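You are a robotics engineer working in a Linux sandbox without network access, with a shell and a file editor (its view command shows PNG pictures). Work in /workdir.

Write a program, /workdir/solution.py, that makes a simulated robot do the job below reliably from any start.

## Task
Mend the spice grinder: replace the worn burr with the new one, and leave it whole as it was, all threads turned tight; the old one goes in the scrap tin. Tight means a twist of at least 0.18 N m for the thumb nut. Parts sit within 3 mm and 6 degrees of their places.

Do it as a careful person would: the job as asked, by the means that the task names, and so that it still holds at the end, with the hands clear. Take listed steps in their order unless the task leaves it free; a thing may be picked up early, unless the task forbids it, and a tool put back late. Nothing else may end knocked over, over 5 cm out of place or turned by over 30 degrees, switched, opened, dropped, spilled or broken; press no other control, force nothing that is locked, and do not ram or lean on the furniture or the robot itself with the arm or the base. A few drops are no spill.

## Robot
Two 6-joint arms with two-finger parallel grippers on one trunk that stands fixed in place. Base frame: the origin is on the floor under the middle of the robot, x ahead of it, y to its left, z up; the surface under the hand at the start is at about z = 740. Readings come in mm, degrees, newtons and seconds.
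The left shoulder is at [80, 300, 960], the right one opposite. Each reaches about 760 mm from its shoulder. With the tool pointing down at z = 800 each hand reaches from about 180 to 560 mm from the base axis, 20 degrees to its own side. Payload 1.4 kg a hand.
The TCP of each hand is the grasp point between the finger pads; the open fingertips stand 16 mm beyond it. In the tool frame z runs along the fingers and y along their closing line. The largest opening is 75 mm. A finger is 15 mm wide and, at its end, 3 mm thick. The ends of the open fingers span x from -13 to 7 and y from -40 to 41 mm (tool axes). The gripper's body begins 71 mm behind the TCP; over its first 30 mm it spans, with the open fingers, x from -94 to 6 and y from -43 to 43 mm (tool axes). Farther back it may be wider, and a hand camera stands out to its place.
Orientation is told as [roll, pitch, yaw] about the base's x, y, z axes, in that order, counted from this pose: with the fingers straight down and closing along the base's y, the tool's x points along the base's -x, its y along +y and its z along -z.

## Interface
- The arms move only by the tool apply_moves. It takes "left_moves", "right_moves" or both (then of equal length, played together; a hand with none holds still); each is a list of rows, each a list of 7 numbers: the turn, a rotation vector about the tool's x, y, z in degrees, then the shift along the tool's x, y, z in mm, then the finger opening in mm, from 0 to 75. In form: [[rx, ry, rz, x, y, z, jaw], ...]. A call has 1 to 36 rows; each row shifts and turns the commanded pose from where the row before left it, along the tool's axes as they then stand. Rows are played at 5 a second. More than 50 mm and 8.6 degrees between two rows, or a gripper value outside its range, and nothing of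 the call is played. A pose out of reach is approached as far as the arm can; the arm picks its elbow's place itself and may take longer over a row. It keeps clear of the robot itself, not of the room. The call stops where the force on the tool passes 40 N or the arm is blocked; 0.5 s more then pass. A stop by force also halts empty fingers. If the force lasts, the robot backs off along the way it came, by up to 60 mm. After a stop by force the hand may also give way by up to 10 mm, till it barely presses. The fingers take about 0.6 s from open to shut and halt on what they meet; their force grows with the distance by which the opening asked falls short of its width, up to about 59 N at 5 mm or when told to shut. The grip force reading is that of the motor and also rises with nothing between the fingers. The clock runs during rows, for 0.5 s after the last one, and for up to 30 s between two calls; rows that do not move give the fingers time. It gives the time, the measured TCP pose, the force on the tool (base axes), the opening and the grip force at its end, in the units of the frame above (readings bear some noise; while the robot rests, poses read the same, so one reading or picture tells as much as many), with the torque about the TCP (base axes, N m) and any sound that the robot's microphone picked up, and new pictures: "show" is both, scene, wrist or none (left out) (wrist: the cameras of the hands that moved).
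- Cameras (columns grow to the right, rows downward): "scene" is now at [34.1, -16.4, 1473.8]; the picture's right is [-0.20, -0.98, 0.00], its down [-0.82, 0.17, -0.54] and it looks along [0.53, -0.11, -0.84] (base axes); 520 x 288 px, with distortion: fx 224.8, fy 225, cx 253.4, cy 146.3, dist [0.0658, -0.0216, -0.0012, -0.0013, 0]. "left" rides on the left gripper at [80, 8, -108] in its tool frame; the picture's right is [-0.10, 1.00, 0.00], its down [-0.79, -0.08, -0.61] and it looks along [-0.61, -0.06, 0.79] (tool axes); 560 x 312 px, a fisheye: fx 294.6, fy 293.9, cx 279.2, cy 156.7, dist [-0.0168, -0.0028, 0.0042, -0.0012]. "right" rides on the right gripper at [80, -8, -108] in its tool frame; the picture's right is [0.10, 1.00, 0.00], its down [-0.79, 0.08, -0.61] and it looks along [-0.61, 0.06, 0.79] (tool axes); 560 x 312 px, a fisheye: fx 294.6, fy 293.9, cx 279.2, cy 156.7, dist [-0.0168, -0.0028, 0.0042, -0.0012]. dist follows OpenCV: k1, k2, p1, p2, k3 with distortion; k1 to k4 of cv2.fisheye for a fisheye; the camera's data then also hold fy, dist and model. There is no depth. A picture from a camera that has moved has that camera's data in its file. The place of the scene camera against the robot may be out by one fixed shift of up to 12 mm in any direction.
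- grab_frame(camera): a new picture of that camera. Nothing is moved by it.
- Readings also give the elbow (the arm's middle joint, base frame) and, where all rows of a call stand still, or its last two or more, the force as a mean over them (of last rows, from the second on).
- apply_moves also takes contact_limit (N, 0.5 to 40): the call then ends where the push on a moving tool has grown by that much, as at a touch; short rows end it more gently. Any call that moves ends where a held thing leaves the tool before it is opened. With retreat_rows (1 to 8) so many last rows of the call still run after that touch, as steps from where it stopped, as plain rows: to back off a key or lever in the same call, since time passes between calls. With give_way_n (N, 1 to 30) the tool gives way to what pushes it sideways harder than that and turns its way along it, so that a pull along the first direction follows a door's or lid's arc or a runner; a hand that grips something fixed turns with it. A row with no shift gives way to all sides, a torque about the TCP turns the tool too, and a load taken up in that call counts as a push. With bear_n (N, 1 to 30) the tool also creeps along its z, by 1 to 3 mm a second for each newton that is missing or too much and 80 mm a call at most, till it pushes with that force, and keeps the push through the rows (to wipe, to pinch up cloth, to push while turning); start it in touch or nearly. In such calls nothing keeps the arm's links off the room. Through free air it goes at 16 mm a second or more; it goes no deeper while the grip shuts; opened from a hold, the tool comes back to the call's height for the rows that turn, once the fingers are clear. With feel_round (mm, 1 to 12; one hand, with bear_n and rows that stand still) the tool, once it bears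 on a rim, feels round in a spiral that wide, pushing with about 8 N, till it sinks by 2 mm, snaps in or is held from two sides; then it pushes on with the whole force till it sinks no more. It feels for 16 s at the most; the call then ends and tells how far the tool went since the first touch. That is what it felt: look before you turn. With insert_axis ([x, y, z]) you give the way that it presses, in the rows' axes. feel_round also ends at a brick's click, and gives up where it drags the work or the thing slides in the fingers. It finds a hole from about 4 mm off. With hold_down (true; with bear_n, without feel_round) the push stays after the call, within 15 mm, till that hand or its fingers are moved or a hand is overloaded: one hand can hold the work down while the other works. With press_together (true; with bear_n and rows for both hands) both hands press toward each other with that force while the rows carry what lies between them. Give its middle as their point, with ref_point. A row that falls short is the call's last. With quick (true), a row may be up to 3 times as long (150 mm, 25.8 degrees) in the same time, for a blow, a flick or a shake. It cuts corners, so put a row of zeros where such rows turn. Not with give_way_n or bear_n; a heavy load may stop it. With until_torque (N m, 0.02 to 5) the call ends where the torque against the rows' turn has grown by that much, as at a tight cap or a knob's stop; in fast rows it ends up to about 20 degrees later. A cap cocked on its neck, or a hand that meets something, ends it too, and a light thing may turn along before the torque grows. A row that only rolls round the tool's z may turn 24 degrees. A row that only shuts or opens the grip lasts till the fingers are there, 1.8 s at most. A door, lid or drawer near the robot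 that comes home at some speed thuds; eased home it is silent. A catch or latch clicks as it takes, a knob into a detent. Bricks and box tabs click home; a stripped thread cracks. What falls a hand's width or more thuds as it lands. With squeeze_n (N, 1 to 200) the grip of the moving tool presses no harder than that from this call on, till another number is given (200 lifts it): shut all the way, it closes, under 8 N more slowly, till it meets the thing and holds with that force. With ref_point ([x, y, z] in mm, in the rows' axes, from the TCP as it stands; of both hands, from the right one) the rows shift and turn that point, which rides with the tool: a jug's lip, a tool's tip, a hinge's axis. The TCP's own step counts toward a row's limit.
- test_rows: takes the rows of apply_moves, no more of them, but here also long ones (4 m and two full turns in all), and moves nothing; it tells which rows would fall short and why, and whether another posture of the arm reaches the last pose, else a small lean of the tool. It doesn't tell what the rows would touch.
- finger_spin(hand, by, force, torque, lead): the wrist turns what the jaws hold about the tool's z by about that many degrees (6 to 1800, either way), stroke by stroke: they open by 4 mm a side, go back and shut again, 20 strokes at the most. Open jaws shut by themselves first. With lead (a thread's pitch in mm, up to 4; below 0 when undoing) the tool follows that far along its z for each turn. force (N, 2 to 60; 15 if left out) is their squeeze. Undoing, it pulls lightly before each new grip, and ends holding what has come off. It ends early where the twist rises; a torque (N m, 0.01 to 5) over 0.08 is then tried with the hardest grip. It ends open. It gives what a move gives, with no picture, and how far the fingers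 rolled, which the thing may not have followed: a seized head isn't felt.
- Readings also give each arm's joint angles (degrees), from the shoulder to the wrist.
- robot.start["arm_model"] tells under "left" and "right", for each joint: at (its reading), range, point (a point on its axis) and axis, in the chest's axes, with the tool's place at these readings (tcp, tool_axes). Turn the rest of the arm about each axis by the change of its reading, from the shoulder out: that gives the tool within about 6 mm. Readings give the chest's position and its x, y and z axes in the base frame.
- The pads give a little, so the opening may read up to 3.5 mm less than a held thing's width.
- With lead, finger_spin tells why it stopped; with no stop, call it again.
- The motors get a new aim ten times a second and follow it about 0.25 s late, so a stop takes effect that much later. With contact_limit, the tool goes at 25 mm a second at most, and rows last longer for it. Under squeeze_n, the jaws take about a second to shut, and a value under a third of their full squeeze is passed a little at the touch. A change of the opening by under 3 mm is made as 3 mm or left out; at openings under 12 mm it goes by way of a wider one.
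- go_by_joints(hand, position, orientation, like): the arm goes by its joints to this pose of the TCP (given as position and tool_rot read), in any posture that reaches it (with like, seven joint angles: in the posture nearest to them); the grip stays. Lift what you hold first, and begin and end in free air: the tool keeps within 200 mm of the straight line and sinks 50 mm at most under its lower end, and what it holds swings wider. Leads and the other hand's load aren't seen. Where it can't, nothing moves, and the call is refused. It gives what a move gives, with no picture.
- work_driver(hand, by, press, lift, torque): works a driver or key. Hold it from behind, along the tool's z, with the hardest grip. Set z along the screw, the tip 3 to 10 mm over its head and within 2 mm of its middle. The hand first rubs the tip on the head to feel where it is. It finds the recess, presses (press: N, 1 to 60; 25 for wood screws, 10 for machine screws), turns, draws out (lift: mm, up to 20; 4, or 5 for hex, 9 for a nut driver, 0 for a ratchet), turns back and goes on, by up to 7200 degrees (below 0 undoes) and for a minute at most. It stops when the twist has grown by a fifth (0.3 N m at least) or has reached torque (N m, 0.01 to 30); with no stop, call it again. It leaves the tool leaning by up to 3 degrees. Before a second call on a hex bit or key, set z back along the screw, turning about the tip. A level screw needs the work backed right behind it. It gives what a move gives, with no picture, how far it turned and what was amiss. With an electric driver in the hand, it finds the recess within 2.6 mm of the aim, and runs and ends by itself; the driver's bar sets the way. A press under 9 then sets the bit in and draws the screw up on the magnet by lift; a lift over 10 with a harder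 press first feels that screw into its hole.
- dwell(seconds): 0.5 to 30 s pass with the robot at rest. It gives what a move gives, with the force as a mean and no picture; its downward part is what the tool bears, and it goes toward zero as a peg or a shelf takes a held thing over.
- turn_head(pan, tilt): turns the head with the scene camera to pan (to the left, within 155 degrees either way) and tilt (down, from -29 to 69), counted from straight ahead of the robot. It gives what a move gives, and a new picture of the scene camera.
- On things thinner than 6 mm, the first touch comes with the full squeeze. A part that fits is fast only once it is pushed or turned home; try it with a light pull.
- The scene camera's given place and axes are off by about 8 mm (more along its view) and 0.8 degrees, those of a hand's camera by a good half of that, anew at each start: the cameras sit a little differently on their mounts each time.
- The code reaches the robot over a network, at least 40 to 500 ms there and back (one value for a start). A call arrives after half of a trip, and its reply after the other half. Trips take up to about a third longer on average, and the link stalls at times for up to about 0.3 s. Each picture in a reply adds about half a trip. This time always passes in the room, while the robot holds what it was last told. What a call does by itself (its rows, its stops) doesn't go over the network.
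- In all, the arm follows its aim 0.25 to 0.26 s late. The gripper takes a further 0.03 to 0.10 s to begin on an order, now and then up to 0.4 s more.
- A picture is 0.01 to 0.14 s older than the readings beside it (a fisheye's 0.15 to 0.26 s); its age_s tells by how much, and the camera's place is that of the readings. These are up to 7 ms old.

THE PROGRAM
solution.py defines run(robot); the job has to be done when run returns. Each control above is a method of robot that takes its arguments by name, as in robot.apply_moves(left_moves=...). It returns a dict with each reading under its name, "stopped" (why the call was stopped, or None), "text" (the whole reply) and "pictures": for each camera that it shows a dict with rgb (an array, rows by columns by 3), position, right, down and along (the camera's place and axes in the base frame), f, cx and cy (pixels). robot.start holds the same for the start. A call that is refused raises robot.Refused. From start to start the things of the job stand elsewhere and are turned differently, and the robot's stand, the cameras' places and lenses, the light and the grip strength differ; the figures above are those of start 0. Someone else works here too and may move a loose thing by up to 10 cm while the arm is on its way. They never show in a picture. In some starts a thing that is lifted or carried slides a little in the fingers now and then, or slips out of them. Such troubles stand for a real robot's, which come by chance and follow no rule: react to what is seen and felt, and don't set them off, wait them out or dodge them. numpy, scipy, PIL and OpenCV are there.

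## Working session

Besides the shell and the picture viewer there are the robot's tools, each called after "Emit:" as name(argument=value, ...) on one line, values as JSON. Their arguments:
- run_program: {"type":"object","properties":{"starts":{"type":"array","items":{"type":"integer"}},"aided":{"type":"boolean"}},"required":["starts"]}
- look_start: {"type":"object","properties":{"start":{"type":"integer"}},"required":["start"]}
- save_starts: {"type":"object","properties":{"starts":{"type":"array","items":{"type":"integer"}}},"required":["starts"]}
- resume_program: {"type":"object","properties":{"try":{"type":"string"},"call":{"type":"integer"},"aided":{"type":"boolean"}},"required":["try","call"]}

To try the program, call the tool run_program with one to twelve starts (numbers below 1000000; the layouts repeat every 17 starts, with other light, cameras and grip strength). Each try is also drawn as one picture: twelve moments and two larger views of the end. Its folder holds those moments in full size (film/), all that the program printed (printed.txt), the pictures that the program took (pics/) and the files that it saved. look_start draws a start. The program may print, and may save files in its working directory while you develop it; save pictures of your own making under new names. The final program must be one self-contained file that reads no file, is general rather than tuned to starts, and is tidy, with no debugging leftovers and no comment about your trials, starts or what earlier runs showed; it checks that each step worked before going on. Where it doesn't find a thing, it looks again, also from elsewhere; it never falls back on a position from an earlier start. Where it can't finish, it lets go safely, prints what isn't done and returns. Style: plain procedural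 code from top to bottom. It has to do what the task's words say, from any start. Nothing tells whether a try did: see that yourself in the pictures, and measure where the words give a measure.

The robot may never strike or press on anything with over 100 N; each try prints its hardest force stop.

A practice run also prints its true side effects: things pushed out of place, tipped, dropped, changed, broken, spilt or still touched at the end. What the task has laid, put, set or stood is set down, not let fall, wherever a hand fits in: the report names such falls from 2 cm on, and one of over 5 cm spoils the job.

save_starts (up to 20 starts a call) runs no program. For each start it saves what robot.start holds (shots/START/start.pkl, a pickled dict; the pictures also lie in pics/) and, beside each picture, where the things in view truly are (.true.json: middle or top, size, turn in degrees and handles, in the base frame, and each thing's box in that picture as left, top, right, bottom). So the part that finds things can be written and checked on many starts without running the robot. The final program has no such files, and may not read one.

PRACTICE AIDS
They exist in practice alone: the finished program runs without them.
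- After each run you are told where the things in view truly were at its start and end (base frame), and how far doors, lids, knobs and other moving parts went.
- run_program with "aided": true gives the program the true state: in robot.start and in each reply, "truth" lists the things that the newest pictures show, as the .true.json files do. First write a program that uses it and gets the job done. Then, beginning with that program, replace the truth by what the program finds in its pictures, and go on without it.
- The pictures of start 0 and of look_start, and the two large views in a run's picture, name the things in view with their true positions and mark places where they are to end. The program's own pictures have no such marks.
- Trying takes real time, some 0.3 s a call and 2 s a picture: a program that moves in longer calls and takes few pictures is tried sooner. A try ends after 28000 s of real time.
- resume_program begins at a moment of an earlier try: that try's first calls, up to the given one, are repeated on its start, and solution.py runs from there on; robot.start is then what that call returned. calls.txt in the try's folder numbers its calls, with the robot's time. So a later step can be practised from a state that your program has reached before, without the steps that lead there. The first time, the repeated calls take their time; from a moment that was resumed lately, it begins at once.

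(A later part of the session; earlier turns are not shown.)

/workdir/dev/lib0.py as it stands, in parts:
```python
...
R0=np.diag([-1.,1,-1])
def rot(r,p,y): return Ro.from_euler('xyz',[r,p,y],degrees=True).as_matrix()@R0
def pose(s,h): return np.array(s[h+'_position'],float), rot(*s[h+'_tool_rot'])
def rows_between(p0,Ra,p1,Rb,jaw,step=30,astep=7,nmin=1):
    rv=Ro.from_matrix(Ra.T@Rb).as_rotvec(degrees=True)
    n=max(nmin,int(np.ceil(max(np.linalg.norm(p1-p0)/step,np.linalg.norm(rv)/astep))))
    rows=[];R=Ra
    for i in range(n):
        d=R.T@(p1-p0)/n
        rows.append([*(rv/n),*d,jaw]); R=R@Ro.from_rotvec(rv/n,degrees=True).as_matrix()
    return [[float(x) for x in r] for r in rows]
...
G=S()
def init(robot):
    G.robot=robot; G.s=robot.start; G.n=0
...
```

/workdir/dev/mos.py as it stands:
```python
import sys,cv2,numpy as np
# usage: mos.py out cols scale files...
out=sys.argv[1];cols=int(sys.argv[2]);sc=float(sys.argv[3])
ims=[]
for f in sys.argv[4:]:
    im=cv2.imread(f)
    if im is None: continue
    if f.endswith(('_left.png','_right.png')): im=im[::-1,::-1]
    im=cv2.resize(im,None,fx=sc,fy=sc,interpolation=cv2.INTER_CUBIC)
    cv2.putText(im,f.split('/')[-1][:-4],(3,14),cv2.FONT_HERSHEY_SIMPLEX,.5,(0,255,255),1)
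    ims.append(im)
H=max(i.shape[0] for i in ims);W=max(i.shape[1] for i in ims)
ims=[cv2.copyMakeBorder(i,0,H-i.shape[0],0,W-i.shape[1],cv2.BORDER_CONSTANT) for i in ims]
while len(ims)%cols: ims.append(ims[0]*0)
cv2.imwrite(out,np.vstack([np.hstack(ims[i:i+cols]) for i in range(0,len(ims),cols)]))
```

View /tmp/m1.png

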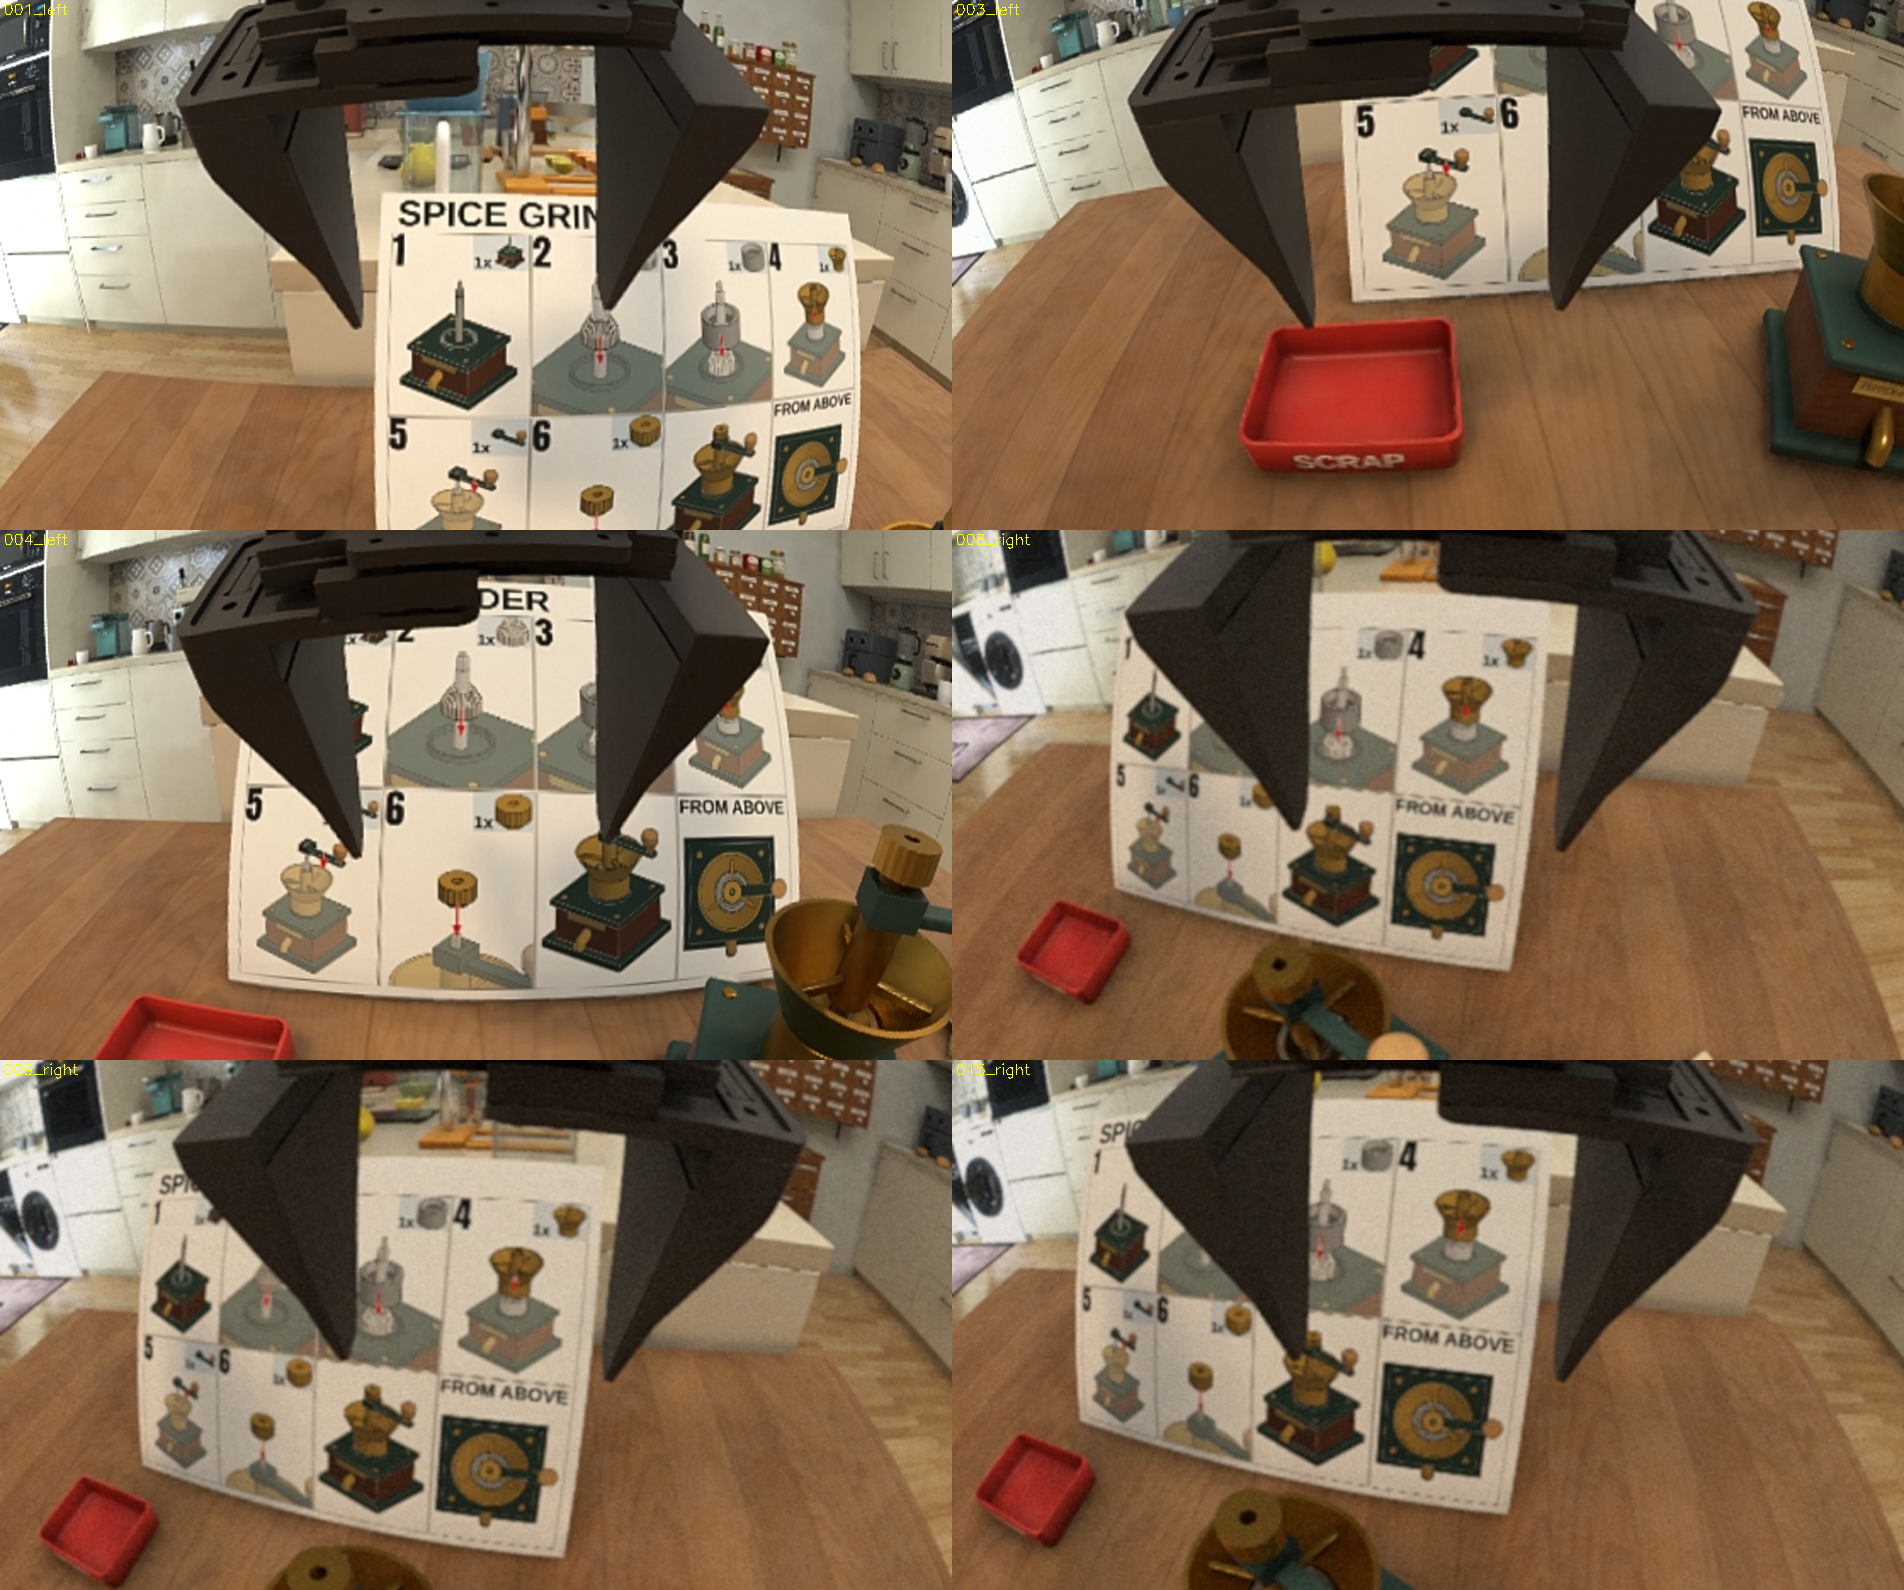

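```bash
cd /workdir
python3 - <<'EOF'
import pickle,numpy as np
from scipy.spatial.transform import Rotation as Ro
np.set_printoptions(precision=2,suppress=True,linewidth=200)
for i in [0,2,7,13]:
  s=pickle.load(open(f'shots/{i}/start.pkl','rb'))
  for h in ['left','right']:
    m=s['arm_model'][h]
    P=np.array(m['point']);A=np.array(m['axis']);at=np.array(m['at'])
    tgt=np.array([0,0,0,90,90,90,0.])
    T=np.eye(4)
    pts=[];axs=[]
    for k in range(7):
        pts.append(T[:3,:3]@P[k]+T[:3,3]);axs.append(T[:3,:3]@A[k])
        if k==2: continue
        R=Ro.from_rotvec(A[k]/np.linalg.norm(A[k])*np.radians(tgt[k]-at[k])).as_matrix()
        M=np.eye(4);M[:3,:3]=R;M[:3,3]=P[k]-R@P[k];T=T@M
    print(i,h,np.array(pts).round(1).tolist(),(T[:3,:3]@m['tcp']+T[:3,3]).round(1))
    if i==0: print(np.array(axs),T[:3,:3]@np.array(m['tool_axes']).T)
EOF
```

```text
0 left [[60.0, 300.0, -40.9], [80.0, 300.0, 0.0], [80.0, 300.0, 0.0], [80.0, 300.0, 264.0], [325.0, 300.0, 324.0], [364.5, 300.1, 249.9], [325.0, 300.0, 214.7]] [281.  300.   83.6]
[[ 0.  0. -1.]
 [ 0.  1.  0.]
 [ 0.  0.  0.]
 [ 0.  1.  0.]
 [ 0.  1. -0.]
 [ 1. -0. -0.]
 [ 0.  0.  1.]] [[-1.  0. -0.]
 [-0.  1. -0.]
 [ 0. -0. -1.]]
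0 right [[60.0, -300.0, -40.9], [80.0, -300.0, 0.0], [80.0, -300.0, 0.0], [80.0, -300.0, 264.0], [325.0, -299.9, 324.0], [364.5, -300.0, 250.0], [325.0, -300.0, 214.7]] [ 281.1 -300.    83.8]
[[ 0.  0.  1.]
 [-0.  1.  0.]
 [ 0.  0.  0.]
 [-0.  1.  0.]
 [-0.  1.  0.]
 [-1. -0. -0.]
 [ 0. -0. -1.]] [[-1.  0.  0.]
 [-0.  1. -0.]
 [-0. -0. -1.]]
2 left [[60.0, 300.0, -40.9], [80.0, 300.0, 0.0], [80.0, 300.0, 0.0], [80.0, 300.0, 264.0], [325.0, 300.0, 324.0], [364.4, 300.0, 250.0], [325.0, 300.0, 214.7]] [281.  300.   83.7]
2 right [[60.0, -300.0, -40.9], [80.0, -299.9, 0.0], [80.0, -299.9, 0.0], [80.0, -300.0, 264.0], [325.1, -300.0, 324.0], [364.5, -300.0, 250.0], [325.1, -300.0, 214.7]] [ 281.  -300.    83.8]
7 left [[60.0, 300.0, -40.9], [80.0, 300.0, 0.0], [80.0, 300.0, 0.0], [80.0, 300.0, 264.0], [325.0, 300.0, 324.0], [364.5, 300.1, 250.1], [325.0, 300.0, 214.7]] [281.  300.   83.7]
7 right [[60.0, -300.0, -40.9], [80.0, -300.0, 0.0], [80.0, -300.0, 0.0], [80.0, -300.0, 264.0], [325.0, -300.0, 324.0], [364.5, -300.0, 249.9], [325.0, -300.1, 214.7]] [ 280.9 -300.1   83.7]
13 left [[60.0, 300.0, -40.9], [80.0, 300.0, -0.0], [80.0, 300.0, 0.0], [80.0, 300.0, 264.0], [325.0, 300.0, 324.0], [364.5, 300.0, 250.0], [325.0, 300.0, 214.7]] [281.  300.   83.7]
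13 right [[60.0, -300.0, -40.9], [80.0, -300.0, 0.0], [80.0, -300.0, 0.0], [80.0, -300.0, 264.0], [325.0, -300.0, 324.0], [364.5, -300.0, 250.0], [325.0, -300.0, 214.7]] [ 281.  -300.    83.7]
```

```bash
cd /workdir; cat >> dev/lib0.py <<'EOF'
def Rx(a): return Ro.from_euler('x',a,degrees=True).as_matrix()
def Ry(a): return Ro.from_euler('y',a,degrees=True).as_matrix()
def Rz(a): return Ro.from_euler('z',a,degrees=True).as_matrix()
LIM=np.array([[-148,173],[-88,118],[2,175],[-88,88],[2,178],[-118,118]],float)
def fk(h,q):
    sg=1 if h=='right' else -1
    A=Rz(sg*q[0]); b=np.array([60,-300.*sg,960])
    p=np.array([20,0,0.])+Ry(q[1])@[0,0,264]+Ry(q[1]+q[2]-90)@[245,0,60]
    B=Ry(q[1]+q[2]+q[3]-180); p=p+B@[0,0,-74]
    C=B@Rx(-sg*(q[4]-90))@Rz(-sg*q[5]); p=p+C@[-44,0,-166.3]
    return b+A@p, A@C@R0
def ik(h,p,R):
    sg=1 if h=='right' else -1
    W=np.array(p,float)+R@[-44,0,-166.3]-[60,-300.*sg,960]
    j1=np.degrees(np.arctan2(W[1],W[0])); C=Rz(-j1)@R@R0
    ph,a,b=Ro.from_matrix(C).as_euler('YXZ',degrees=True)
    w=Rz(-j1)@W+Ry(ph)@[0,0,74]-[20,0,0]
    d=np.hypot(w[0],w[2]); L1=264;L2=np.hypot(245,60)
    c=(d*d-L1*L1-L2*L2)/(2*L1*L2)
    if abs(c)>1: return None
    e=np.arccos(c); j2=np.degrees(np.arctan2(w[0],w[2])-np.arctan2(L2*np.sin(e),L1+L2*np.cos(e)))
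    j3=np.degrees(e)+np.degrees(np.arctan2(60,245))
    return np.array([sg*j1,j2,j3,ph+180-j2-j3,90-sg*a,-sg*b])
def margin(h,p,R):
    q=ik(h,p,R)
    if q is None: return -99
    return min((q-LIM[:,0]).min(),(LIM[:,1]-q).min(),q[2]-25)
def qs(s,h): return np.delete(np.array(s[h+'_joint angles'],float),2)
EOF
python3 - <<'EOF'
import sys;sys.path.insert(0,'dev')
from lib0 import *
import json
np.set_printoptions(precision=1,suppress=True,linewidth=200)
print(fk('left',[32.1,49.5,48.9,54.8,103,29]), ik('left',[531.4,23.7,922.2],rot(-2.9,-29.4,.8)))
s=pickle.load(open('shots/2/start.pkl','rb'));print(qs(s,'right'),ik('right',*pose(s,'right')))
for i in range(17):
    T={x['name']:x for x in json.load(open(f'shots/{i}/pics/000_scene.true.json'))['things']}
    g=np.array(T['thumb nut']['centre']);d=g[:2]-[60,-300];az=np.degrees(np.arctan2(d[1],d[0]))
    out=[]
    for pit in [0,10,20,30,45,60,75]:
        zs=[z for z in range(780,1150,5) if margin('right',[g[0],g[1],z],rot(0,-pit,az))>3]
        out.append((pit,zs[0] if zs else None,zs[-1] if zs else None))
    print(i,round(np.linalg.norm(d)),round(az),round(T['thumb nut']['yaw']-az),out)
print('nut yaw ranges')
for i in [2,12,0,13]:
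    T={x['name']:x for x in json.load(open(f'shots/{i}/pics/000_scene.true.json'))['things']}
    g=np.array(T['thumb nut']['centre']);d=g[:2]-[60,-300];az=np.degrees(np.arctan2(d[1],d[0]))
    for pit in [0,10,15,20,30,45]:
        for z in [925,960]:
            print(i,pit,z,''.join('#' if margin('right',[g[0],g[1],z],rot(0,-pit,az+y))>3 else '.' for y in range(-130,131,10)))
print('tin / burr')
for i in range(17):
    T={x['name']:x for x in json.load(open(f'shots/{i}/pics/000_scene.true.json'))['things']}
    for n,z in [('scrap tin',757),('scrap tin',800),('new burr',762)]:
        g=np.array(T[n]['centre']);d=g[:2]-[60,-300];az=np.degrees(np.arctan2(d[1],d[0]))
        print(i,n,round(np.linalg.norm(d)),''.join('#' if margin('right',[g[0],g[1],z],rot(0,-pit,az))>3 else '.' for pit in range(0,91,10)),end=' | ')
    print()
EOF
cat > dev/e2.py <<'EOF'
def run(robot):
    init(robot); np.set_printoptions(precision=1,suppress=True,linewidth=200)
    h='right'
    cp,cR=pose(G.s,h)
    def mv(p,R,step=30,astep=7,still=0,**kw):
        nonlocal cp,cR
        p=np.array(p,float)
        rows=rows_between(cp,cR,p,R,75,step,astep)+[[0,0,0,0,0,0,75]]*still
        s=G.s=robot.apply_moves(right_moves=rows,**kw); cp,cR=p,R
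        print(f"{s['t']:6.1f}",p,'dp',pose(s,h)[0]-p,'dq',qs(s,h)-ik(h,p,R),'F',s[h+'_contact_force'],s[h+'_ft_torque'],s['stopped'])
        return s
    P=np.array([470,-420,930.]);R=rot(0,-40,-15)
    mv(P,R); mv(P,R); mv(P,R,still=5); mv(P,R,still=10)
    for ax in range(3):
        print('axis',ax)
        for d in [2,4,6,8,10,12,14,12,10,8,6,4,2,0,-2,-4,0]:
            mv(P+np.eye(3)[ax]*d,R)
    print('big')
    for d in [(0,0,60),(0,0,-60),(60,0,0),(-60,0,0),(0,60,0),(0,-60,0)]:
        mv(P+d,R); mv(P,R); mv(P,R)
    print('slow')
    for d in [(0,0,60),(0,0,-60)]:
        mv(P+d,R,step=4); mv(P,R,step=4); mv(P,R)
    s=mv(P,R,still=3);print(s['text'])
    s=robot.dwell(seconds=2);print(s['text'])
    print(robot.test_rows(right_moves=[[0,0,0,0,0,300,75]])['text'])
EOF
cat dev/lib0.py dev/e2.py > solution.py
```

```text
(array([531.5,  23.9, 922.7]), array([[-0.9,  0. ,  0.5],
       [-0. ,  1. , -0. ],
       [-0.5, -0. , -0.9]])) [ 32.1  49.5  49.   54.7 102.9  29. ]
[-55.4  26.9  94.9  58.7  90.2 -54.7] [-55.4  26.9  94.9  58.7  90.2 -54.8]
0 366 7 -123 [(0, 780, 980), (10, 780, 1035), (20, 780, 1090), (30, 780, 1140), (45, 780, 1145), (60, 780, 1145), (75, 845, 1145)]
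1 440 19 -101 [(0, 780, 910), (10, 780, 985), (20, 780, 1050), (30, 780, 1110), (45, 780, 1145), (60, 780, 1145), (75, 795, 1145)]
2 483 4 -125 [(0, 780, 785), (10, 780, 930), (20, 780, 1005), (30, 780, 1070), (45, 780, 1145), (60, 780, 1145), (75, 780, 1145)]
3 480 13 -124 [(0, 780, 810), (10, 780, 935), (20, 780, 1010), (30, 780, 1075), (45, 780, 1145), (60, 780, 1145), (75, 780, 1145)]
4 437 4 -95 [(0, 780, 915), (10, 780, 990), (20, 780, 1050), (30, 780, 1110), (45, 780, 1145), (60, 780, 1145), (75, 800, 1145)]
5 441 18 -127 [(0, 780, 910), (10, 780, 985), (20, 780, 1050), (30, 780, 1110), (45, 780, 1145), (60, 780, 1145), (75, 795, 1145)]
6 406 10 -105 [(0, 780, 950), (10, 780, 1015), (20, 780, 1070), (30, 780, 1125), (45, 780, 1145), (60, 780, 1145), (75, 825, 1145)]
7 471 13 -97 [(0, 780, 850), (10, 780, 950), (20, 780, 1025), (30, 780, 1085), (45, 780, 1145), (60, 780, 1145), (75, 780, 1145)]
8 432 12 -137 [(0, 780, 920), (10, 780, 990), (20, 780, 1055), (30, 780, 1115), (45, 780, 1145), (60, 780, 1145), (75, 805, 1145)]
9 447 19 -92 [(0, 780, 900), (10, 780, 975), (20, 780, 1045), (30, 780, 1105), (45, 780, 1145), (60, 780, 1145), (75, 790, 1145)]
10 389 13 -155 [(0, 780, 965), (10, 780, 1025), (20, 780, 1080), (30, 780, 1135), (45, 780, 1145), (60, 780, 1145), (75, 835, 1145)]
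11 419 19 -85 [(0, 780, 935), (10, 780, 1005), (20, 780, 1065), (30, 780, 1120), (45, 780, 1145), (60, 780, 1145), (75, 815, 1145)]
12 335 12 -97 [(0, 780, 995), (10, 780, 1045), (20, 780, 1095), (30, 780, 1145), (45, 780, 1145), (60, 780, 1145), (75, 885, 1145)]
13 472 23 -144 [(0, 780, 845), (10, 780, 950), (20, 780, 1020), (30, 780, 1080), (45, 780, 1145), (60, 780, 1145), (75, 780, 1145)]
14 468 20 -141 [(0, 780, 860), (10, 780, 955), (20, 780, 1025), (30, 780, 1085), (45, 780, 1145), (60, 780, 1145), (75, 780, 1145)]
15 469 3 -94 [(0, 780, 855), (10, 780, 950), (20, 780, 1025), (30, 780, 1085), (45, 780, 1145), (60, 780, 1145), (75, 780, 1145)]
16 437 14 -141 [(0, 780, 915), (10, 780, 985), (20, 780, 1050), (30, 780, 1110), (45, 780, 1145), (60, 780, 1145), (75, 800, 1145)]
nut yaw ranges
2 0 925 ..#.....................#..
2 0 960 ...........................
2 10 925 ........###########........
2 10 960 ...........................
2 15 925 ......###############......
2 15 960 .........#########.........
2 20 925 .....#################.....
2 20 960 .......#############.......
2 30 925 .....#################.....
2 30 960 ......###############......
2 45 925 .....#################.....
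2 45 960 ......###############......
12 0 925 .#########################.
12 0 960 .#########################.
12 10 925 ..#######################..
12 10 960 ..#######################..
12 15 925 ..#######################..
12 15 960 ..#######################..
12 20 925 ..#######################..
12 20 960 ..#######################..
12 30 925 ...#####################...
12 30 960 ...#####################...
12 45 925 ....###################....
12 45 960 ....###################....
0 0 925 .#########################.
0 0 960 .#########################.
0 10 925 ..#######################..
0 10 960 ..#######################..
0 15 925 ..#######################..
0 15 960 ..#######################..
0 20 925 ..#######################..
0 20 960 ...#####################...
0 30 925 ...#####################...
0 30 960 ....###################....
0 45 925 ....###################....
0 45 960 .....#################.....
13 0 925 ..##...................##..
13 0 960 ...........................
13 10 925 .....#################.....
13 10 960 ...........................
13 15 925 .....#################.....
13 15 960 ........###########........
13 20 925 .....#################.....
13 20 960 .......#############.......
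13 30 925 .....#################.....
13 30 960 ......###############......
13 45 925 .....#################.....
13 45 960 ......###############......
tin / burr
0 scrap tin 621 ....###### | 0 scrap tin 621 ....###### | 0 new burr 422 ########.. | 
1 scrap tin 717 .......### | 1 scrap tin 717 ......#### | 1 new burr 394 #######... | 
2 scrap tin 641 ....###### | 2 scrap tin 641 ....###### | 2 new burr 511 .#######.. | 
3 scrap tin 677 .....##### | 3 scrap tin 677 .....##### | 3 new burr 555 ..#######. | 
4 scrap tin 650 ....###### | 4 scrap tin 650 ....###### | 4 new burr 434 ########.. | 
5 scrap tin 702 ......#### | 5 scrap tin 702 ......#### | 5 new burr 414 #######... | 
6 scrap tin 681 .....##### | 6 scrap tin 681 .....##### | 6 new burr 479 ########.. | 
7 scrap tin 587 ...######. | 7 scrap tin 587 ...####### | 7 new burr 477 ########.. | 
8 scrap tin 680 .....##### | 8 scrap tin 680 .....##### | 8 new burr 591 ...######. | 
9 scrap tin 690 ......#### | 9 scrap tin 690 ......#### | 9 new burr 385 #######... | 
10 scrap tin 644 ....###### | 10 scrap tin 644 ....###### | 10 new burr 509 .#######.. | 
11 scrap tin 655 .....##### | 11 scrap tin 655 .....##### | 11 new burr 447 ########.. | 
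12 scrap tin 680 .....##### | 12 scrap tin 680 .....##### | 12 new burr 473 ########.. | 
13 scrap tin 689 ......#### | 13 scrap tin 689 ......#### | 13 new burr 456 ########.. | 
14 scrap tin 727 .......### | 14 scrap tin 727 .......### | 14 new burr 519 .########. | 
15 scrap tin 648 ....###### | 15 scrap tin 648 ....###### | 15 new burr 496 .#######.. | 
16 scrap tin 685 .....##### | 16 scrap tin 685 .....##### | 16 new burr 635 ....###### | 
```

Emit:
run_program(starts=[13])

```text
start 13: the program ran to its end; ended at 85 s after 82 calls; force stops 0; side effects: none; picture: runs/003_start13/film.png
truly, at the start (base frame, mm): spice grinder base middle [488.0, -109.0, 828.0], turned -121.0 degrees; new burr middle [514.0, -342.0, 762.0], turned 115.0 degrees; grinding ring middle [493.0, -112.0, 827.0], turned -121.0 degrees; brass hopper middle [493.0, -112.0, 855.0], turned -121.0 degrees; grinder crank middle [476.0, -142.0, 910.0], turned -121.0 degrees; thumb nut middle [493.0, -112.0, 914.0], turned -121.0 degrees; worn burr middle [493.0, -112.0, 824.0], turned -121.0 degrees; scrap tin top [549.0, 186.0, 744.0], turned -92.0 degrees; spares board middle [473.0, -375.0, 745.0], turned -58.0 degrees; scrap tin middle [549.0, 186.0, 754.0], turned -92.0 degrees; spice grinder leaflet middle [730.0, -20.0, 873.0], turned -93.0 degrees
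truly, at the end (base frame, mm): spice grinder base middle [488.0, -109.0, 828.0], turned -121.0 degrees; new burr middle [514.0, -342.0, 762.0], turned 115.0 degrees; grinding ring middle [493.0, -112.0, 827.0], turned -121.0 degrees; brass hopper middle [493.0, -112.0, 855.0], turned -121.0 degrees; grinder crank middle [476.0, -142.0, 910.0], turned -121.0 degrees; thumb nut middle [493.0, -112.0, 914.0], turned -121.0 degrees; worn burr middle [493.0, -112.0, 824.0], turned -121.0 degrees; scrap tin top [549.0, 186.0, 744.0], turned -92.0 degrees; spares board middle [473.0, -375.0, 745.0], turned -58.0 degrees; scrap tin middle [549.0, 186.0, 754.0], turned -92.0 degrees
 -0.5 -0.6] F [0.5, -0.9, -3.3] [0.05, -0.05, 0.04] None
  71.9 [ 470. -420.  930.] dp [0.2 1.3 9.5] dq [ 0.1 -1.  -0.6  0.9 -0.5 -0.6] F [0.0, -0.6, 2.5] [0.02, 0.08, 0.1] None
  72.7 [ 470. -420.  930.] dp [0.8 1.2 9.6] dq [ 0.1 -1.  -0.6  0.7 -0.5 -0.6] F [-0.2, 0.4, 2.8] [0.02, 0.08, 0.07] None
  76.3 [ 470. -420.  870.] dp [2.1 0.9 8.5] dq [ 0.1 -0.9 -0.7  0.9 -0.5 -0.6] F [-0.4, 0.5, 2.9] [0.01, 0.06, 0.07] None
  79.9 [ 470. -420.  930.] dp [ -2.3   2.5 -13.9] dq [ 0.1  1.3  1.2 -1.1 -0.4 -0.6] F [0.2, -0.8, -3.1] [-0.02, -0.06, 0.06] None
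  80.7 [ 470. -420.  930.] dp [ -3.1   2.5 -14.1] dq [ 0.1  1.3  1.1 -0.8 -0.5 -0.6] F [0.3, 0.2, -2.6] [-0.04, -0.06, 0.07] None
  82.1 [ 470. -420.  930.] dp [ -3.    2.5 -13.8] dq [ 0.1  1.3  1.1 -0.8 -0.5 -0.6] F [-1.1, -0.2, -3.0] [-0.04, -0.04, 0.06] None
t: 82.1
left_position: [397.3, 304.6, 888.0]
left_tool_rot: [0.6, -0.1, -0.1]
left_contact_force: [0.7, -0.3, 0.9]
left_mean force: [0.09, -0.05, 0.02]
left_ft_torque: [-0.01, -0.03, 0.0]
left_grip_width: 75.0
left_finger_force: 0.0
left_joint angles: [-0.4, 26.5, 0.0, 92.8, 60.5, 90.6, -0.5]
left_elbow: [198.0, 300.9, 1196.2]
right_position: [467.0, -417.5, 916.2]
right_tool_rot: [0.0, -38.5, -14.2]
right_contact_force: [-1.1, -0.2, -3.0]
right_mean force: [-0.28, -0.23, -3.06]
right_ft_torque: [-0.04, -0.04, 0.06]
right_grip_width: 75.0
right_finger_force: 0.0
right_joint angles: [-16.5, 11.4, 0.0, 112.6, 17.6, 88.5, -1.8]
right_elbow: [129.0, -320.0, 1218.9]
right joints allow a turn about the tool's z of: [120.0, -120.0]
chest position: [-0.0, -0.1, 960.0]
chest axes: [[1.0, 0.0, 0.0], [0.0, 1.0, 0.0], [0.0, 0.0, 1.0]]
head pan, tilt: [-20.6, 57.7]
t: 84.7
left_position: [397.3, 304.6, 888.0]
left_tool_rot: [0.6, -0.1, -0.1]
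left_contact_force: [0.5, -0.1, -0.4]
left_mean force: [0.03, -0.06, -0.05]
left_ft_torque: [0.0, 0.02, 0.0]
left_grip_width: 75.0
left_finger_force: 0.0
left_joint angles: [-0.4, 26.5, 0.0, 92.8, 60.5, 90.6, -0.5]
left_elbow: [198.0, 300.9, 1196.2]
right_position: [467.3, -418.0, 916.7]
right_tool_rot: [0.0, -38.5, -14.2]
right_contact_force: [-1.1, 0.3, -3.8]
right_mean force: [-0.02, -0.35, -2.86]
right_ft_torque: [-0.02, -0.06, 0.04]
right_grip_width: 75.0
right_finger_force: 0.1
right_joint angles: [-16.5, 11.3, 0.0, 112.5, 17.6, 88.6, -1.8]
right_elbow: [129.0, -320.0, 1218.9]
chest position: [-0.0, -0.1, 960.0]
chest axes: [[1.0, 0.0, 0.0], [0.0, 1.0, 0.0], [0.0, 0.0, 1.0]]
head pan, tilt: [-20.6, 57.7]
every row is in reach
```

```bash
cd /workdir; cat runs/003*/printed.txt
```

```text
   2.0 [ 470. -420.  930.] dp [-4.8  1.3 -8.6] dq [ 0.4  1.2 -0.6  1.9  0.9 -0.2] F [4.8, -0.5, -0.7] [-0.03, 0.09, -0.03] None
   2.8 [ 470. -420.  930.] dp [ 0.2  0.6 -6.1] dq [ 0.4  1.2 -0.6  0.6  0.6 -0.2] F [4.9, -0.9, 0.3] [-0.07, 0.11, -0.05] None
   4.6 [ 470. -420.  930.] dp [ 0.1  0.5 -6.1] dq [ 0.3  1.2 -0.6  0.6  0.6 -0.2] F [5.5, 0.0, 0.4] [-0.02, 0.09, -0.04] None
   7.4 [ 470. -420.  930.] dp [-0.1  0.4 -6.2] dq [ 0.3  1.2 -0.5  0.6  0.6 -0.2] F [4.6, -0.9, -0.1] [-0.05, 0.05, -0.03] None
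axis 0
   8.2 [ 472. -420.  930.] dp [-2.1  0.6 -6.3] dq [ 0.2  0.8 -0.   0.6  0.6 -0.3] F [2.0, -0.6, -0.9] [-0.06, 0.07, -0.02] None
   9.0 [ 474. -420.  930.] dp [-4.   0.5 -6.3] dq [ 0.1  0.4  0.4  0.5  0.5 -0.3] F [0.2, 0.5, -1.3] [-0.06, 0.07, -0.01] None
   9.8 [ 476. -420.  930.] dp [-5.8  0.9 -6.3] dq [ 0.1 -0.   0.9  0.4  0.4 -0.3] F [-1.3, 1.0, -2.0] [-0.02, 0.02, -0.05] None
  10.5 [ 478. -420.  930.] dp [-7.6  1.  -6.3] dq [ 0.  -0.3  1.3  0.3  0.4 -0.4] F [-4.0, -0.1, -2.0] [0.02, 0.09, 0.01] None
  11.3 [ 480. -420.  930.] dp [-7.1  1.  -3.5] dq [ 0.  -0.7  1.3  0.2  0.3 -0.4] F [-4.0, 0.5, -1.0] [-0.01, 0.05, -0.02] None
  12.2 [ 482. -420.  930.] dp [-5.5  0.5  1. ] dq [ 0.  -1.1  1.1  0.1  0.3 -0.5] F [-4.0, 0.5, -0.5] [-0.02, 0.05, 0.03] None
  12.9 [ 484. -420.  930.] dp [-6.3  0.6 -0.4] dq [-0.  -1.1  1.4  0.   0.2 -0.6] F [-5.2, 1.0, -1.1] [-0.05, 0.04, 0.01] None
  13.7 [ 482. -420.  930.] dp [-4.2  0.5 -0.2] dq [ 0.  -0.7  0.9  0.1  0.3 -0.5] F [-3.4, 0.4, -0.7] [-0.03, 0.03, 0.02] None
  14.5 [ 480. -420.  930.] dp [-2.3 -0.4 -0.2] dq [ 0.  -0.3  0.4  0.2  0.3 -0.4] F [0.3, -0.8, -0.6] [-0.03, 0.07, 0.02] None
  15.3 [ 478. -420.  930.] dp [-0.5 -0.7 -0.1] dq [ 0.1  0.1 -0.1  0.3  0.4 -0.4] F [1.7, -0.6, 0.3] [-0.02, 0.04, -0.01] None
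  16.1 [ 476. -420.  930.] dp [ 1.4 -0.8 -0.1] dq [ 0.1  0.4 -0.6  0.4  0.4 -0.3] F [2.8, -0.3, 0.3] [-0.02, 0.08, 0.0] None
  16.9 [ 474. -420.  930.] dp [ 1.2 -0.9 -2. ] dq [ 0.2  0.8 -0.8  0.5  0.5 -0.2] F [4.9, -0.4, -0.2] [-0.04, 0.06, -0.02] None
  17.7 [ 472. -420.  930.] dp [ 0.9 -0.4 -4.7] dq [ 0.2  1.2 -0.7  0.6  0.6 -0.2] F [4.8, -1.0, 1.1] [-0.01, 0.04, -0.03] None
  18.5 [ 470. -420.  930.] dp [ 0.7  0.1 -5.9] dq [ 0.3  1.4 -0.7  0.6  0.6 -0.1] F [6.2, -0.3, 0.4] [-0.03, 0.01, 0.0] None
  19.3 [ 468. -420.  930.] dp [ 1.1  0.6 -6.4] dq [ 0.4  1.5 -0.8  0.7  0.7 -0. ] F [6.1, -0.8, 1.2] [-0.01, 0.07, -0.02] None
  20.1 [ 466. -420.  930.] dp [ 1.1  1.2 -6.8] dq [ 0.5  1.5 -0.8  0.7  0.6 -0. ] F [5.7, -0.1, 1.2] [-0.01, 0.09, -0.02] None
  20.9 [ 470. -420.  930.] dp [-2.8  1.2 -6.9] dq [ 0.3  0.7  0.1  0.5  0.5 -0.1] F [1.9, -0.1, -1.2] [-0.01, 0.08, -0.03] None
axis 1
  21.6 [ 470. -418.  930.] dp [-2.7 -0.1 -6.8] dq [ 0.1  0.9 -0.1  0.6  0.4 -0.3] F [1.2, 0.3, -0.5] [-0.02, 0.05, 0.0] None
  22.4 [ 470. -416.  930.] dp [-2.3 -0.8 -7.1] dq [-0.   0.9 -0.2  0.6  0.2 -0.6] F [2.7, -0.4, -0.4] [-0.03, 0.06, 0.04] None
  23.2 [ 470. -414.  930.] dp [-2.2 -2.4 -7. ] dq [-0.3  1.  -0.2  0.6  0.  -0.7] F [2.1, -2.2, -0.2] [0.0, 0.05, 0.07] None
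  24.0 [ 470. -412.  930.] dp [-1.9 -2.8 -6.7] dq [-0.4  1.1 -0.4  0.6 -0.1 -0.7] F [3.4, -2.4, -0.2] [-0.01, 0.04, 0.03] None
  24.8 [ 470. -410.  930.] dp [-1.1 -2.  -7. ] dq [-0.3  1.2 -0.5  0.7 -0.3 -0.8] F [4.3, -2.2, 0.8] [-0.03, 0.07, 0.06] None
  25.6 [ 470. -408.  930.] dp [-0.3 -1.5 -6.6] dq [-0.3  1.3 -0.6  0.7 -0.5 -0.7] F [4.3, -2.0, 1.3] [0.02, 0.04, 0.06] None
  26.4 [ 470. -406.  930.] dp [ 0.2 -2.1 -6.7] dq [-0.4  1.4 -0.8  0.6 -0.6 -0.8] F [4.9, -2.4, 1.1] [0.01, 0.04, 0.09] None
  27.2 [ 470. -408.  930.] dp [ 0.3  0.3 -6.7] dq [-0.1  1.3 -0.6  0.6 -0.4 -0.4] F [4.2, -2.5, -0.2] [0.04, 0.09, 0.07] None
  28.0 [ 470. -410.  930.] dp [ 0.1  1.  -6.6] dq [ 0.1  1.2 -0.5  0.6 -0.2 -0.3] F [4.1, -1.4, -1.0] [0.03, 0.08, 0.05] None
  28.8 [ 470. -412.  930.] dp [-0.3  2.4 -6.8] dq [ 0.3  1.1 -0.4  0.5 -0.1 -0. ] F [1.5, 0.2, 0.0] [0.03, 0.03, 0.01] None
  29.6 [ 470. -414.  930.] dp [-0.4  4.1 -6.8] dq [ 0.6  1.  -0.2  0.5  0.1  0.2] F [3.5, -0.1, -0.3] [0.05, 0.04, 0.02] None
  30.4 [ 470. -416.  930.] dp [-0.8  3.4 -6.7] dq [ 0.5  0.9 -0.1  0.5  0.3  0.3] F [1.4, 0.5, -0.9] [0.02, 0.06, -0.04] None
  31.1 [ 470. -418.  930.] dp [-1.7  3.9 -6.7] dq [0.6 0.8 0.  0.5 0.5 0.6] F [1.8, -0.1, -1.5] [0.0, 0.07, -0.03] None
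  31.9 [ 470. -420.  930.] dp [-2.   3.6 -6.6] dq [0.6 0.7 0.2 0.4 0.6 0.7] F [0.8, 0.6, -0.9] [-0.01, 0.01, -0.08] None
  32.7 [ 470. -422.  930.] dp [-3.   2.6 -6.5] dq [0.4 0.5 0.3 0.4 0.7 0.7] F [0.0, 1.9, -1.3] [0.01, 0.02, -0.11] None
  33.5 [ 470. -424.  930.] dp [-3.1  4.1 -6.5] dq [0.6 0.4 0.5 0.4 0.8 0.7] F [0.0, 1.2, -0.5] [0.01, -0.01, -0.06] None
  34.3 [ 470. -420.  930.] dp [-2.9  0.5 -6.4] dq [0.1 0.7 0.2 0.4 0.3 0.2] F [0.8, -0.1, -0.1] [-0.01, 0.01, -0.07] None
axis 2
  35.1 [ 470. -420.  932.] dp [-2.9  0.5 -8.3] dq [ 0.1  0.7  0.5 -0.   0.3  0.2] F [1.0, -1.2, -0.1] [0.01, 0.04, -0.01] None
  35.9 [ 470. -420.  934.] dp [ -2.9   0.5 -10.2] dq [ 0.1  0.8  0.8 -0.5  0.3  0.2] F [0.7, 0.4, -2.6] [-0.01, -0.05, -0.03] None
  36.7 [ 470. -420.  936.] dp [ -2.8   0.6 -12. ] dq [ 0.1  1.   1.  -0.8  0.3  0.2] F [-0.4, 0.7, -2.9] [-0.01, -0.06, -0.04] None
  37.5 [ 470. -420.  938.] dp [ -3.3   0.3 -13.1] dq [ 0.1  1.1  1.2 -1.   0.3  0.2] F [-0.5, -0.4, -2.8] [-0.06, -0.06, -0.06] None
  38.3 [ 470. -420.  940.] dp [ -2.3   0.3 -13.2] dq [ 0.1  1.2  1.1 -1.   0.3  0.2] F [-0.9, -0.1, -2.6] [-0.01, -0.08, -0.03] None
  39.1 [ 470. -420.  942.] dp [ -3.2   0.5 -14.7] dq [ 0.1  1.3  1.2 -1.   0.3  0.2] F [0.8, -0.9, -4.1] [0.01, -0.06, -0.05] None
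  39.9 [ 470. -420.  944.] dp [ -2.    0.7 -14.4] dq [ 0.2  1.4  1.  -0.9  0.4  0.2] F [0.6, -0.3, -3.6] [-0.01, -0.06, -0.02] None
  40.7 [ 470. -420.  942.] dp [ -2.4   0.4 -12.5] dq [ 0.1  1.3  0.6 -0.4  0.4  0.2] F [1.6, -0.7, -2.1] [-0.03, 0.0, -0.02] None
  41.5 [ 470. -420.  940.] dp [ -2.4   0.4 -10.5] dq [0.1 1.2 0.3 0.1 0.3 0.2] F [2.0, -0.5, -1.3] [-0.01, 0.02, -0.02] None
  42.3 [ 470. -420.  938.] dp [-2.4  0.3 -8.5] dq [ 0.1  1.1 -0.   0.4  0.3  0.2] F [3.1, -0.2, -0.4] [0.01, 0.06, -0.06] None
  43.1 [ 470. -420.  936.] dp [-1.6  0.1 -6.2] dq [ 0.1  1.  -0.3  0.7  0.3  0.2] F [2.8, -1.4, 0.5] [0.01, 0.05, -0.01] None
  43.9 [ 470. -420.  934.] dp [-0.3 -0.2 -3.6] dq [ 0.1  0.8 -0.6  0.8  0.3  0.2] F [3.3, -0.7, 1.3] [0.03, 0.04, -0.02] None
  44.9 [ 470. -420.  932.] dp [ 1.2 -0.6 -0.7] dq [ 0.1  0.7 -0.9  0.7  0.3  0.2] F [3.6, -1.5, 1.2] [0.01, 0.03, 0.0] None
  45.6 [ 470. -420.  930.] dp [ 0.5 -0.2 -0.9] dq [ 0.1  0.6 -0.7  0.7  0.3  0.2] F [3.7, -0.9, 2.0] [-0.01, 0.08, -0.03] None
  46.4 [ 470. -420.  928.] dp [ 0.   0.1 -0.3] dq [ 0.1  0.4 -0.7  0.9  0.3  0.2] F [3.6, -1.9, 1.5] [0.0, 0.08, 0.0] None
  47.2 [ 470. -420.  926.] dp [ 0.7 -0.1  1.2] dq [ 0.1  0.3 -0.8  0.8  0.3  0.2] F [2.2, -0.4, 1.0] [0.01, 0.05, -0.06] None
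  48.0 [ 470. -420.  930.] dp [ 0.9 -0.1 -2.5] dq [ 0.2  0.6 -0.2 -0.2  0.3  0.2] F [2.2, -0.2, -0.4] [0.02, 0.01, -0.02] None
big
  49.0 [ 470. -420.  990.] dp [ 6.1 -2.1 -1.8] dq [ 0.1  0.3  0.9 -2.7  0.4  0.2] F [0.1, 0.8, -2.0] [-0.02, -0.02, -0.04] None
  50.0 [ 470. -420.  930.] dp [-6.8  1.5  3. ] dq [ 0.1 -0.8 -0.4  2.5  0.3  0.2] F [0.0, -1.0, 0.9] [0.04, 0.06, -0.02] None
  50.8 [ 470. -420.  930.] dp [-0.8 -0.1  6.3] dq [ 0.1 -0.8 -0.4  0.7  0.3  0.2] F [0.5, -0.5, 1.7] [0.03, 0.09, -0.05] None
  51.8 [ 470. -420.  870.] dp [-6.6  1.3  1.6] dq [ 0.1 -0.7 -0.5  2.7  0.3  0.2] F [-0.1, 0.3, 1.9] [0.05, 0.06, -0.06] None
  52.8 [ 470. -420.  930.] dp [ 5.8 -1.4 -1.7] dq [ 0.2  0.5  0.6 -2.6  0.3  0.2] F [-0.4, 0.9, -1.3] [-0.04, 0.01, -0.03] None
  53.6 [ 470. -420.  930.] dp [-0.7  0.2 -5.3] dq [ 0.2  0.5  0.6 -0.7  0.3  0.2] F [-0.8, 0.1, -2.0] [-0.04, -0.05, 0.0] None
  54.6 [ 530. -420.  930.] dp [1.  0.1 4.8] dq [-0.1 -1.1  1.2 -1.6 -0.6 -0.7] F [-5.5, 0.4, -1.0] [0.0, -0.05, 0.05] None
  55.6 [ 470. -420.  930.] dp [-0.4  1.1 -4.5] dq [ 0.4  1.2 -1.1  1.5  0.8  0.7] F [4.0, -0.2, 1.3] [-0.01, 0.06, -0.09] None
  56.4 [ 470. -420.  930.] dp [ 1.1  0.9 -4.7] dq [ 0.4  1.2 -0.8  0.7  0.6  0.6] F [5.4, -0.6, 1.1] [0.0, 0.05, -0.06] None
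  57.4 [ 410. -420.  930.] dp [-0.2  0.3 -3.1] dq [ 0.4  0.9 -0.7  0.9  0.9  0.9] F [2.9, -0.1, 1.2] [0.0, 0.08, -0.07] None
  58.4 [ 470. -420.  930.] dp [-5.2  0.9 -0.4] dq [-0.3 -1.   1.4 -0.4 -0.8 -0.9] F [-3.9, -0.4, -1.1] [0.01, 0.0, 0.07] None
  59.1 [ 470. -420.  930.] dp [-5.   0.4 -0.2] dq [-0.3 -1.   1.3 -0.4 -0.6 -0.7] F [-6.9, -0.3, -1.0] [0.0, -0.01, 0.06] None
  60.1 [ 470. -360.  930.] dp [ 4.4  2.4 -4.4] dq [-0.   1.4 -0.8 -0.3 -1.4 -1.4] F [5.3, -0.4, -0.2] [-0.02, -0.04, 0.06] None
  61.1 [ 470. -420.  930.] dp [-4.7 -0.2  0.3] dq [ 0.3 -1.   1.3 -0.4  1.5  1.3] F [-5.0, 1.2, -0.9] [0.03, -0.02, -0.07] None
  61.9 [ 470. -420.  930.] dp [-3.9  0.9  0.2] dq [ 0.2 -0.9  1.2 -0.4  0.7  0.7] F [-4.0, 1.9, -1.5] [-0.02, 0.01, -0.1] None
  62.9 [ 470. -480.  930.] dp [-2.2 -1.4  2. ] dq [ 0.1 -1.1  1.4 -1.4  1.6  1.2] F [-4.8, 3.1, -1.1] [0.03, -0.07, -0.04] None
  63.9 [ 470. -420.  930.] dp [ 1.6  1.8 -6.4] dq [-0.   1.4 -0.6  0.3 -1.3 -1.4] F [5.3, -1.0, 0.1] [-0.05, 0.05, 0.08] None
  64.7 [ 470. -420.  930.] dp [ 1.   0.9 -5.8] dq [ 0.1  1.2 -0.5  0.3 -0.6 -0.7] F [5.1, -1.8, 1.3] [0.04, 0.07, 0.04] None
slow
  68.3 [ 470. -420.  990.] dp [ -0.6   1.9 -14.2] dq [ 0.1  1.2  1.3 -1.  -0.5 -0.6] F [0.5, -0.9, -3.3] [0.05, -0.05, 0.04] None
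  71.9 [ 470. -420.  930.] dp [0.2 1.3 9.5] dq [ 0.1 -1.  -0.6  0.9 -0.5 -0.6] F [0.0, -0.6, 2.5] [0.02, 0.08, 0.1] None
  72.7 [ 470. -420.  930.] dp [0.8 1.2 9.6] dq [ 0.1 -1.  -0.6  0.7 -0.5 -0.6] F [-0.2, 0.4, 2.8] [0.02, 0.08, 0.07] None
  76.3 [ 470. -420.  870.] dp [2.1 0.9 8.5] dq [ 0.1 -0.9 -0.7  0.9 -0.5 -0.6] F [-0.4, 0.5, 2.9] [0.01, 0.06, 0.07] None
  79.9 [ 470. -420.  930.] dp [ -2.3   2.5 -13.9] dq [ 0.1  1.3  1.2 -1.1 -0.4 -0.6] F [0.2, -0.8, -3.1] [-0.02, -0.06, 0.06] None
  80.7 [ 470. -420.  930.] dp [ -3.1   2.5 -14.1] dq [ 0.1  1.3  1.1 -0.8 -0.5 -0.6] F [0.3, 0.2, -2.6] [-0.04, -0.06, 0.07] None
  82.1 [ 470. -420.  930.] dp [ -3.    2.5 -13.8] dq [ 0.1  1.3  1.1 -0.8 -0.5 -0.6] F [-1.1, -0.2, -3.0] [-0.04, -0.04, 0.06] None
t: 82.1
left_position: [397.3, 304.6, 888.0]
left_tool_rot: [0.6, -0.1, -0.1]
left_contact_force: [0.7, -0.3, 0.9]
left_mean force: [0.09, -0.05, 0.02]
left_ft_torque: [-0.01, -0.03, 0.0]
left_grip_width: 75.0
left_finger_force: 0.0
left_joint angles: [-0.4, 26.5, 0.0, 92.8, 60.5, 90.6, -0.5]
left_elbow: [198.0, 300.9, 1196.2]
right_position: [467.0, -417.5, 916.2]
right_tool_rot: [0.0, -38.5, -14.2]
right_contact_force: [-1.1, -0.2, -3.0]
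right_mean force: [-0.28, -0.23, -3.06]
right_ft_torque: [-0.04, -0.04, 0.06]
right_grip_width: 75.0
right_finger_force: 0.0
right_joint angles: [-16.5, 11.4, 0.0, 112.6, 17.6, 88.5, -1.8]
right_elbow: [129.0, -320.0, 1218.9]
right joints allow a turn about the tool's z of: [120.0, -120.0]
chest position: [-0.0, -0.1, 960.0]
chest axes: [[1.0, 0.0, 0.0], [0.0, 1.0, 0.0], [0.0, 0.0, 1.0]]
head pan, tilt: [-20.6, 57.7]
t: 84.7
left_position: [397.3, 304.6, 888.0]
left_tool_rot: [0.6, -0.1, -0.1]
left_contact_force: [0.5, -0.1, -0.4]
left_mean force: [0.03, -0.06, -0.05]
left_ft_torque: [0.0, 0.02, 0.0]
left_grip_width: 75.0
left_finger_force: 0.0
left_joint angles: [-0.4, 26.5, 0.0, 92.8, 60.5, 90.6, -0.5]
left_elbow: [198.0, 300.9, 1196.2]
right_position: [467.3, -418.0, 916.7]
right_tool_rot: [0.0, -38.5, -14.2]
right_contact_force: [-1.1, 0.3, -3.8]
right_mean force: [-0.02, -0.35, -2.86]
right_ft_torque: [-0.02, -0.06, 0.04]
right_grip_width: 75.0
right_finger_force: 0.1
right_joint angles: [-16.5, 11.3, 0.0, 112.5, 17.6, 88.6, -1.8]
right_elbow: [129.0, -320.0, 1218.9]
chest position: [-0.0, -0.1, 960.0]
chest axes: [[1.0, 0.0, 0.0], [0.0, 1.0, 0.0], [0.0, 0.0, 1.0]]
head pan, tilt: [-20.6, 57.7]
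every row is in reach
```

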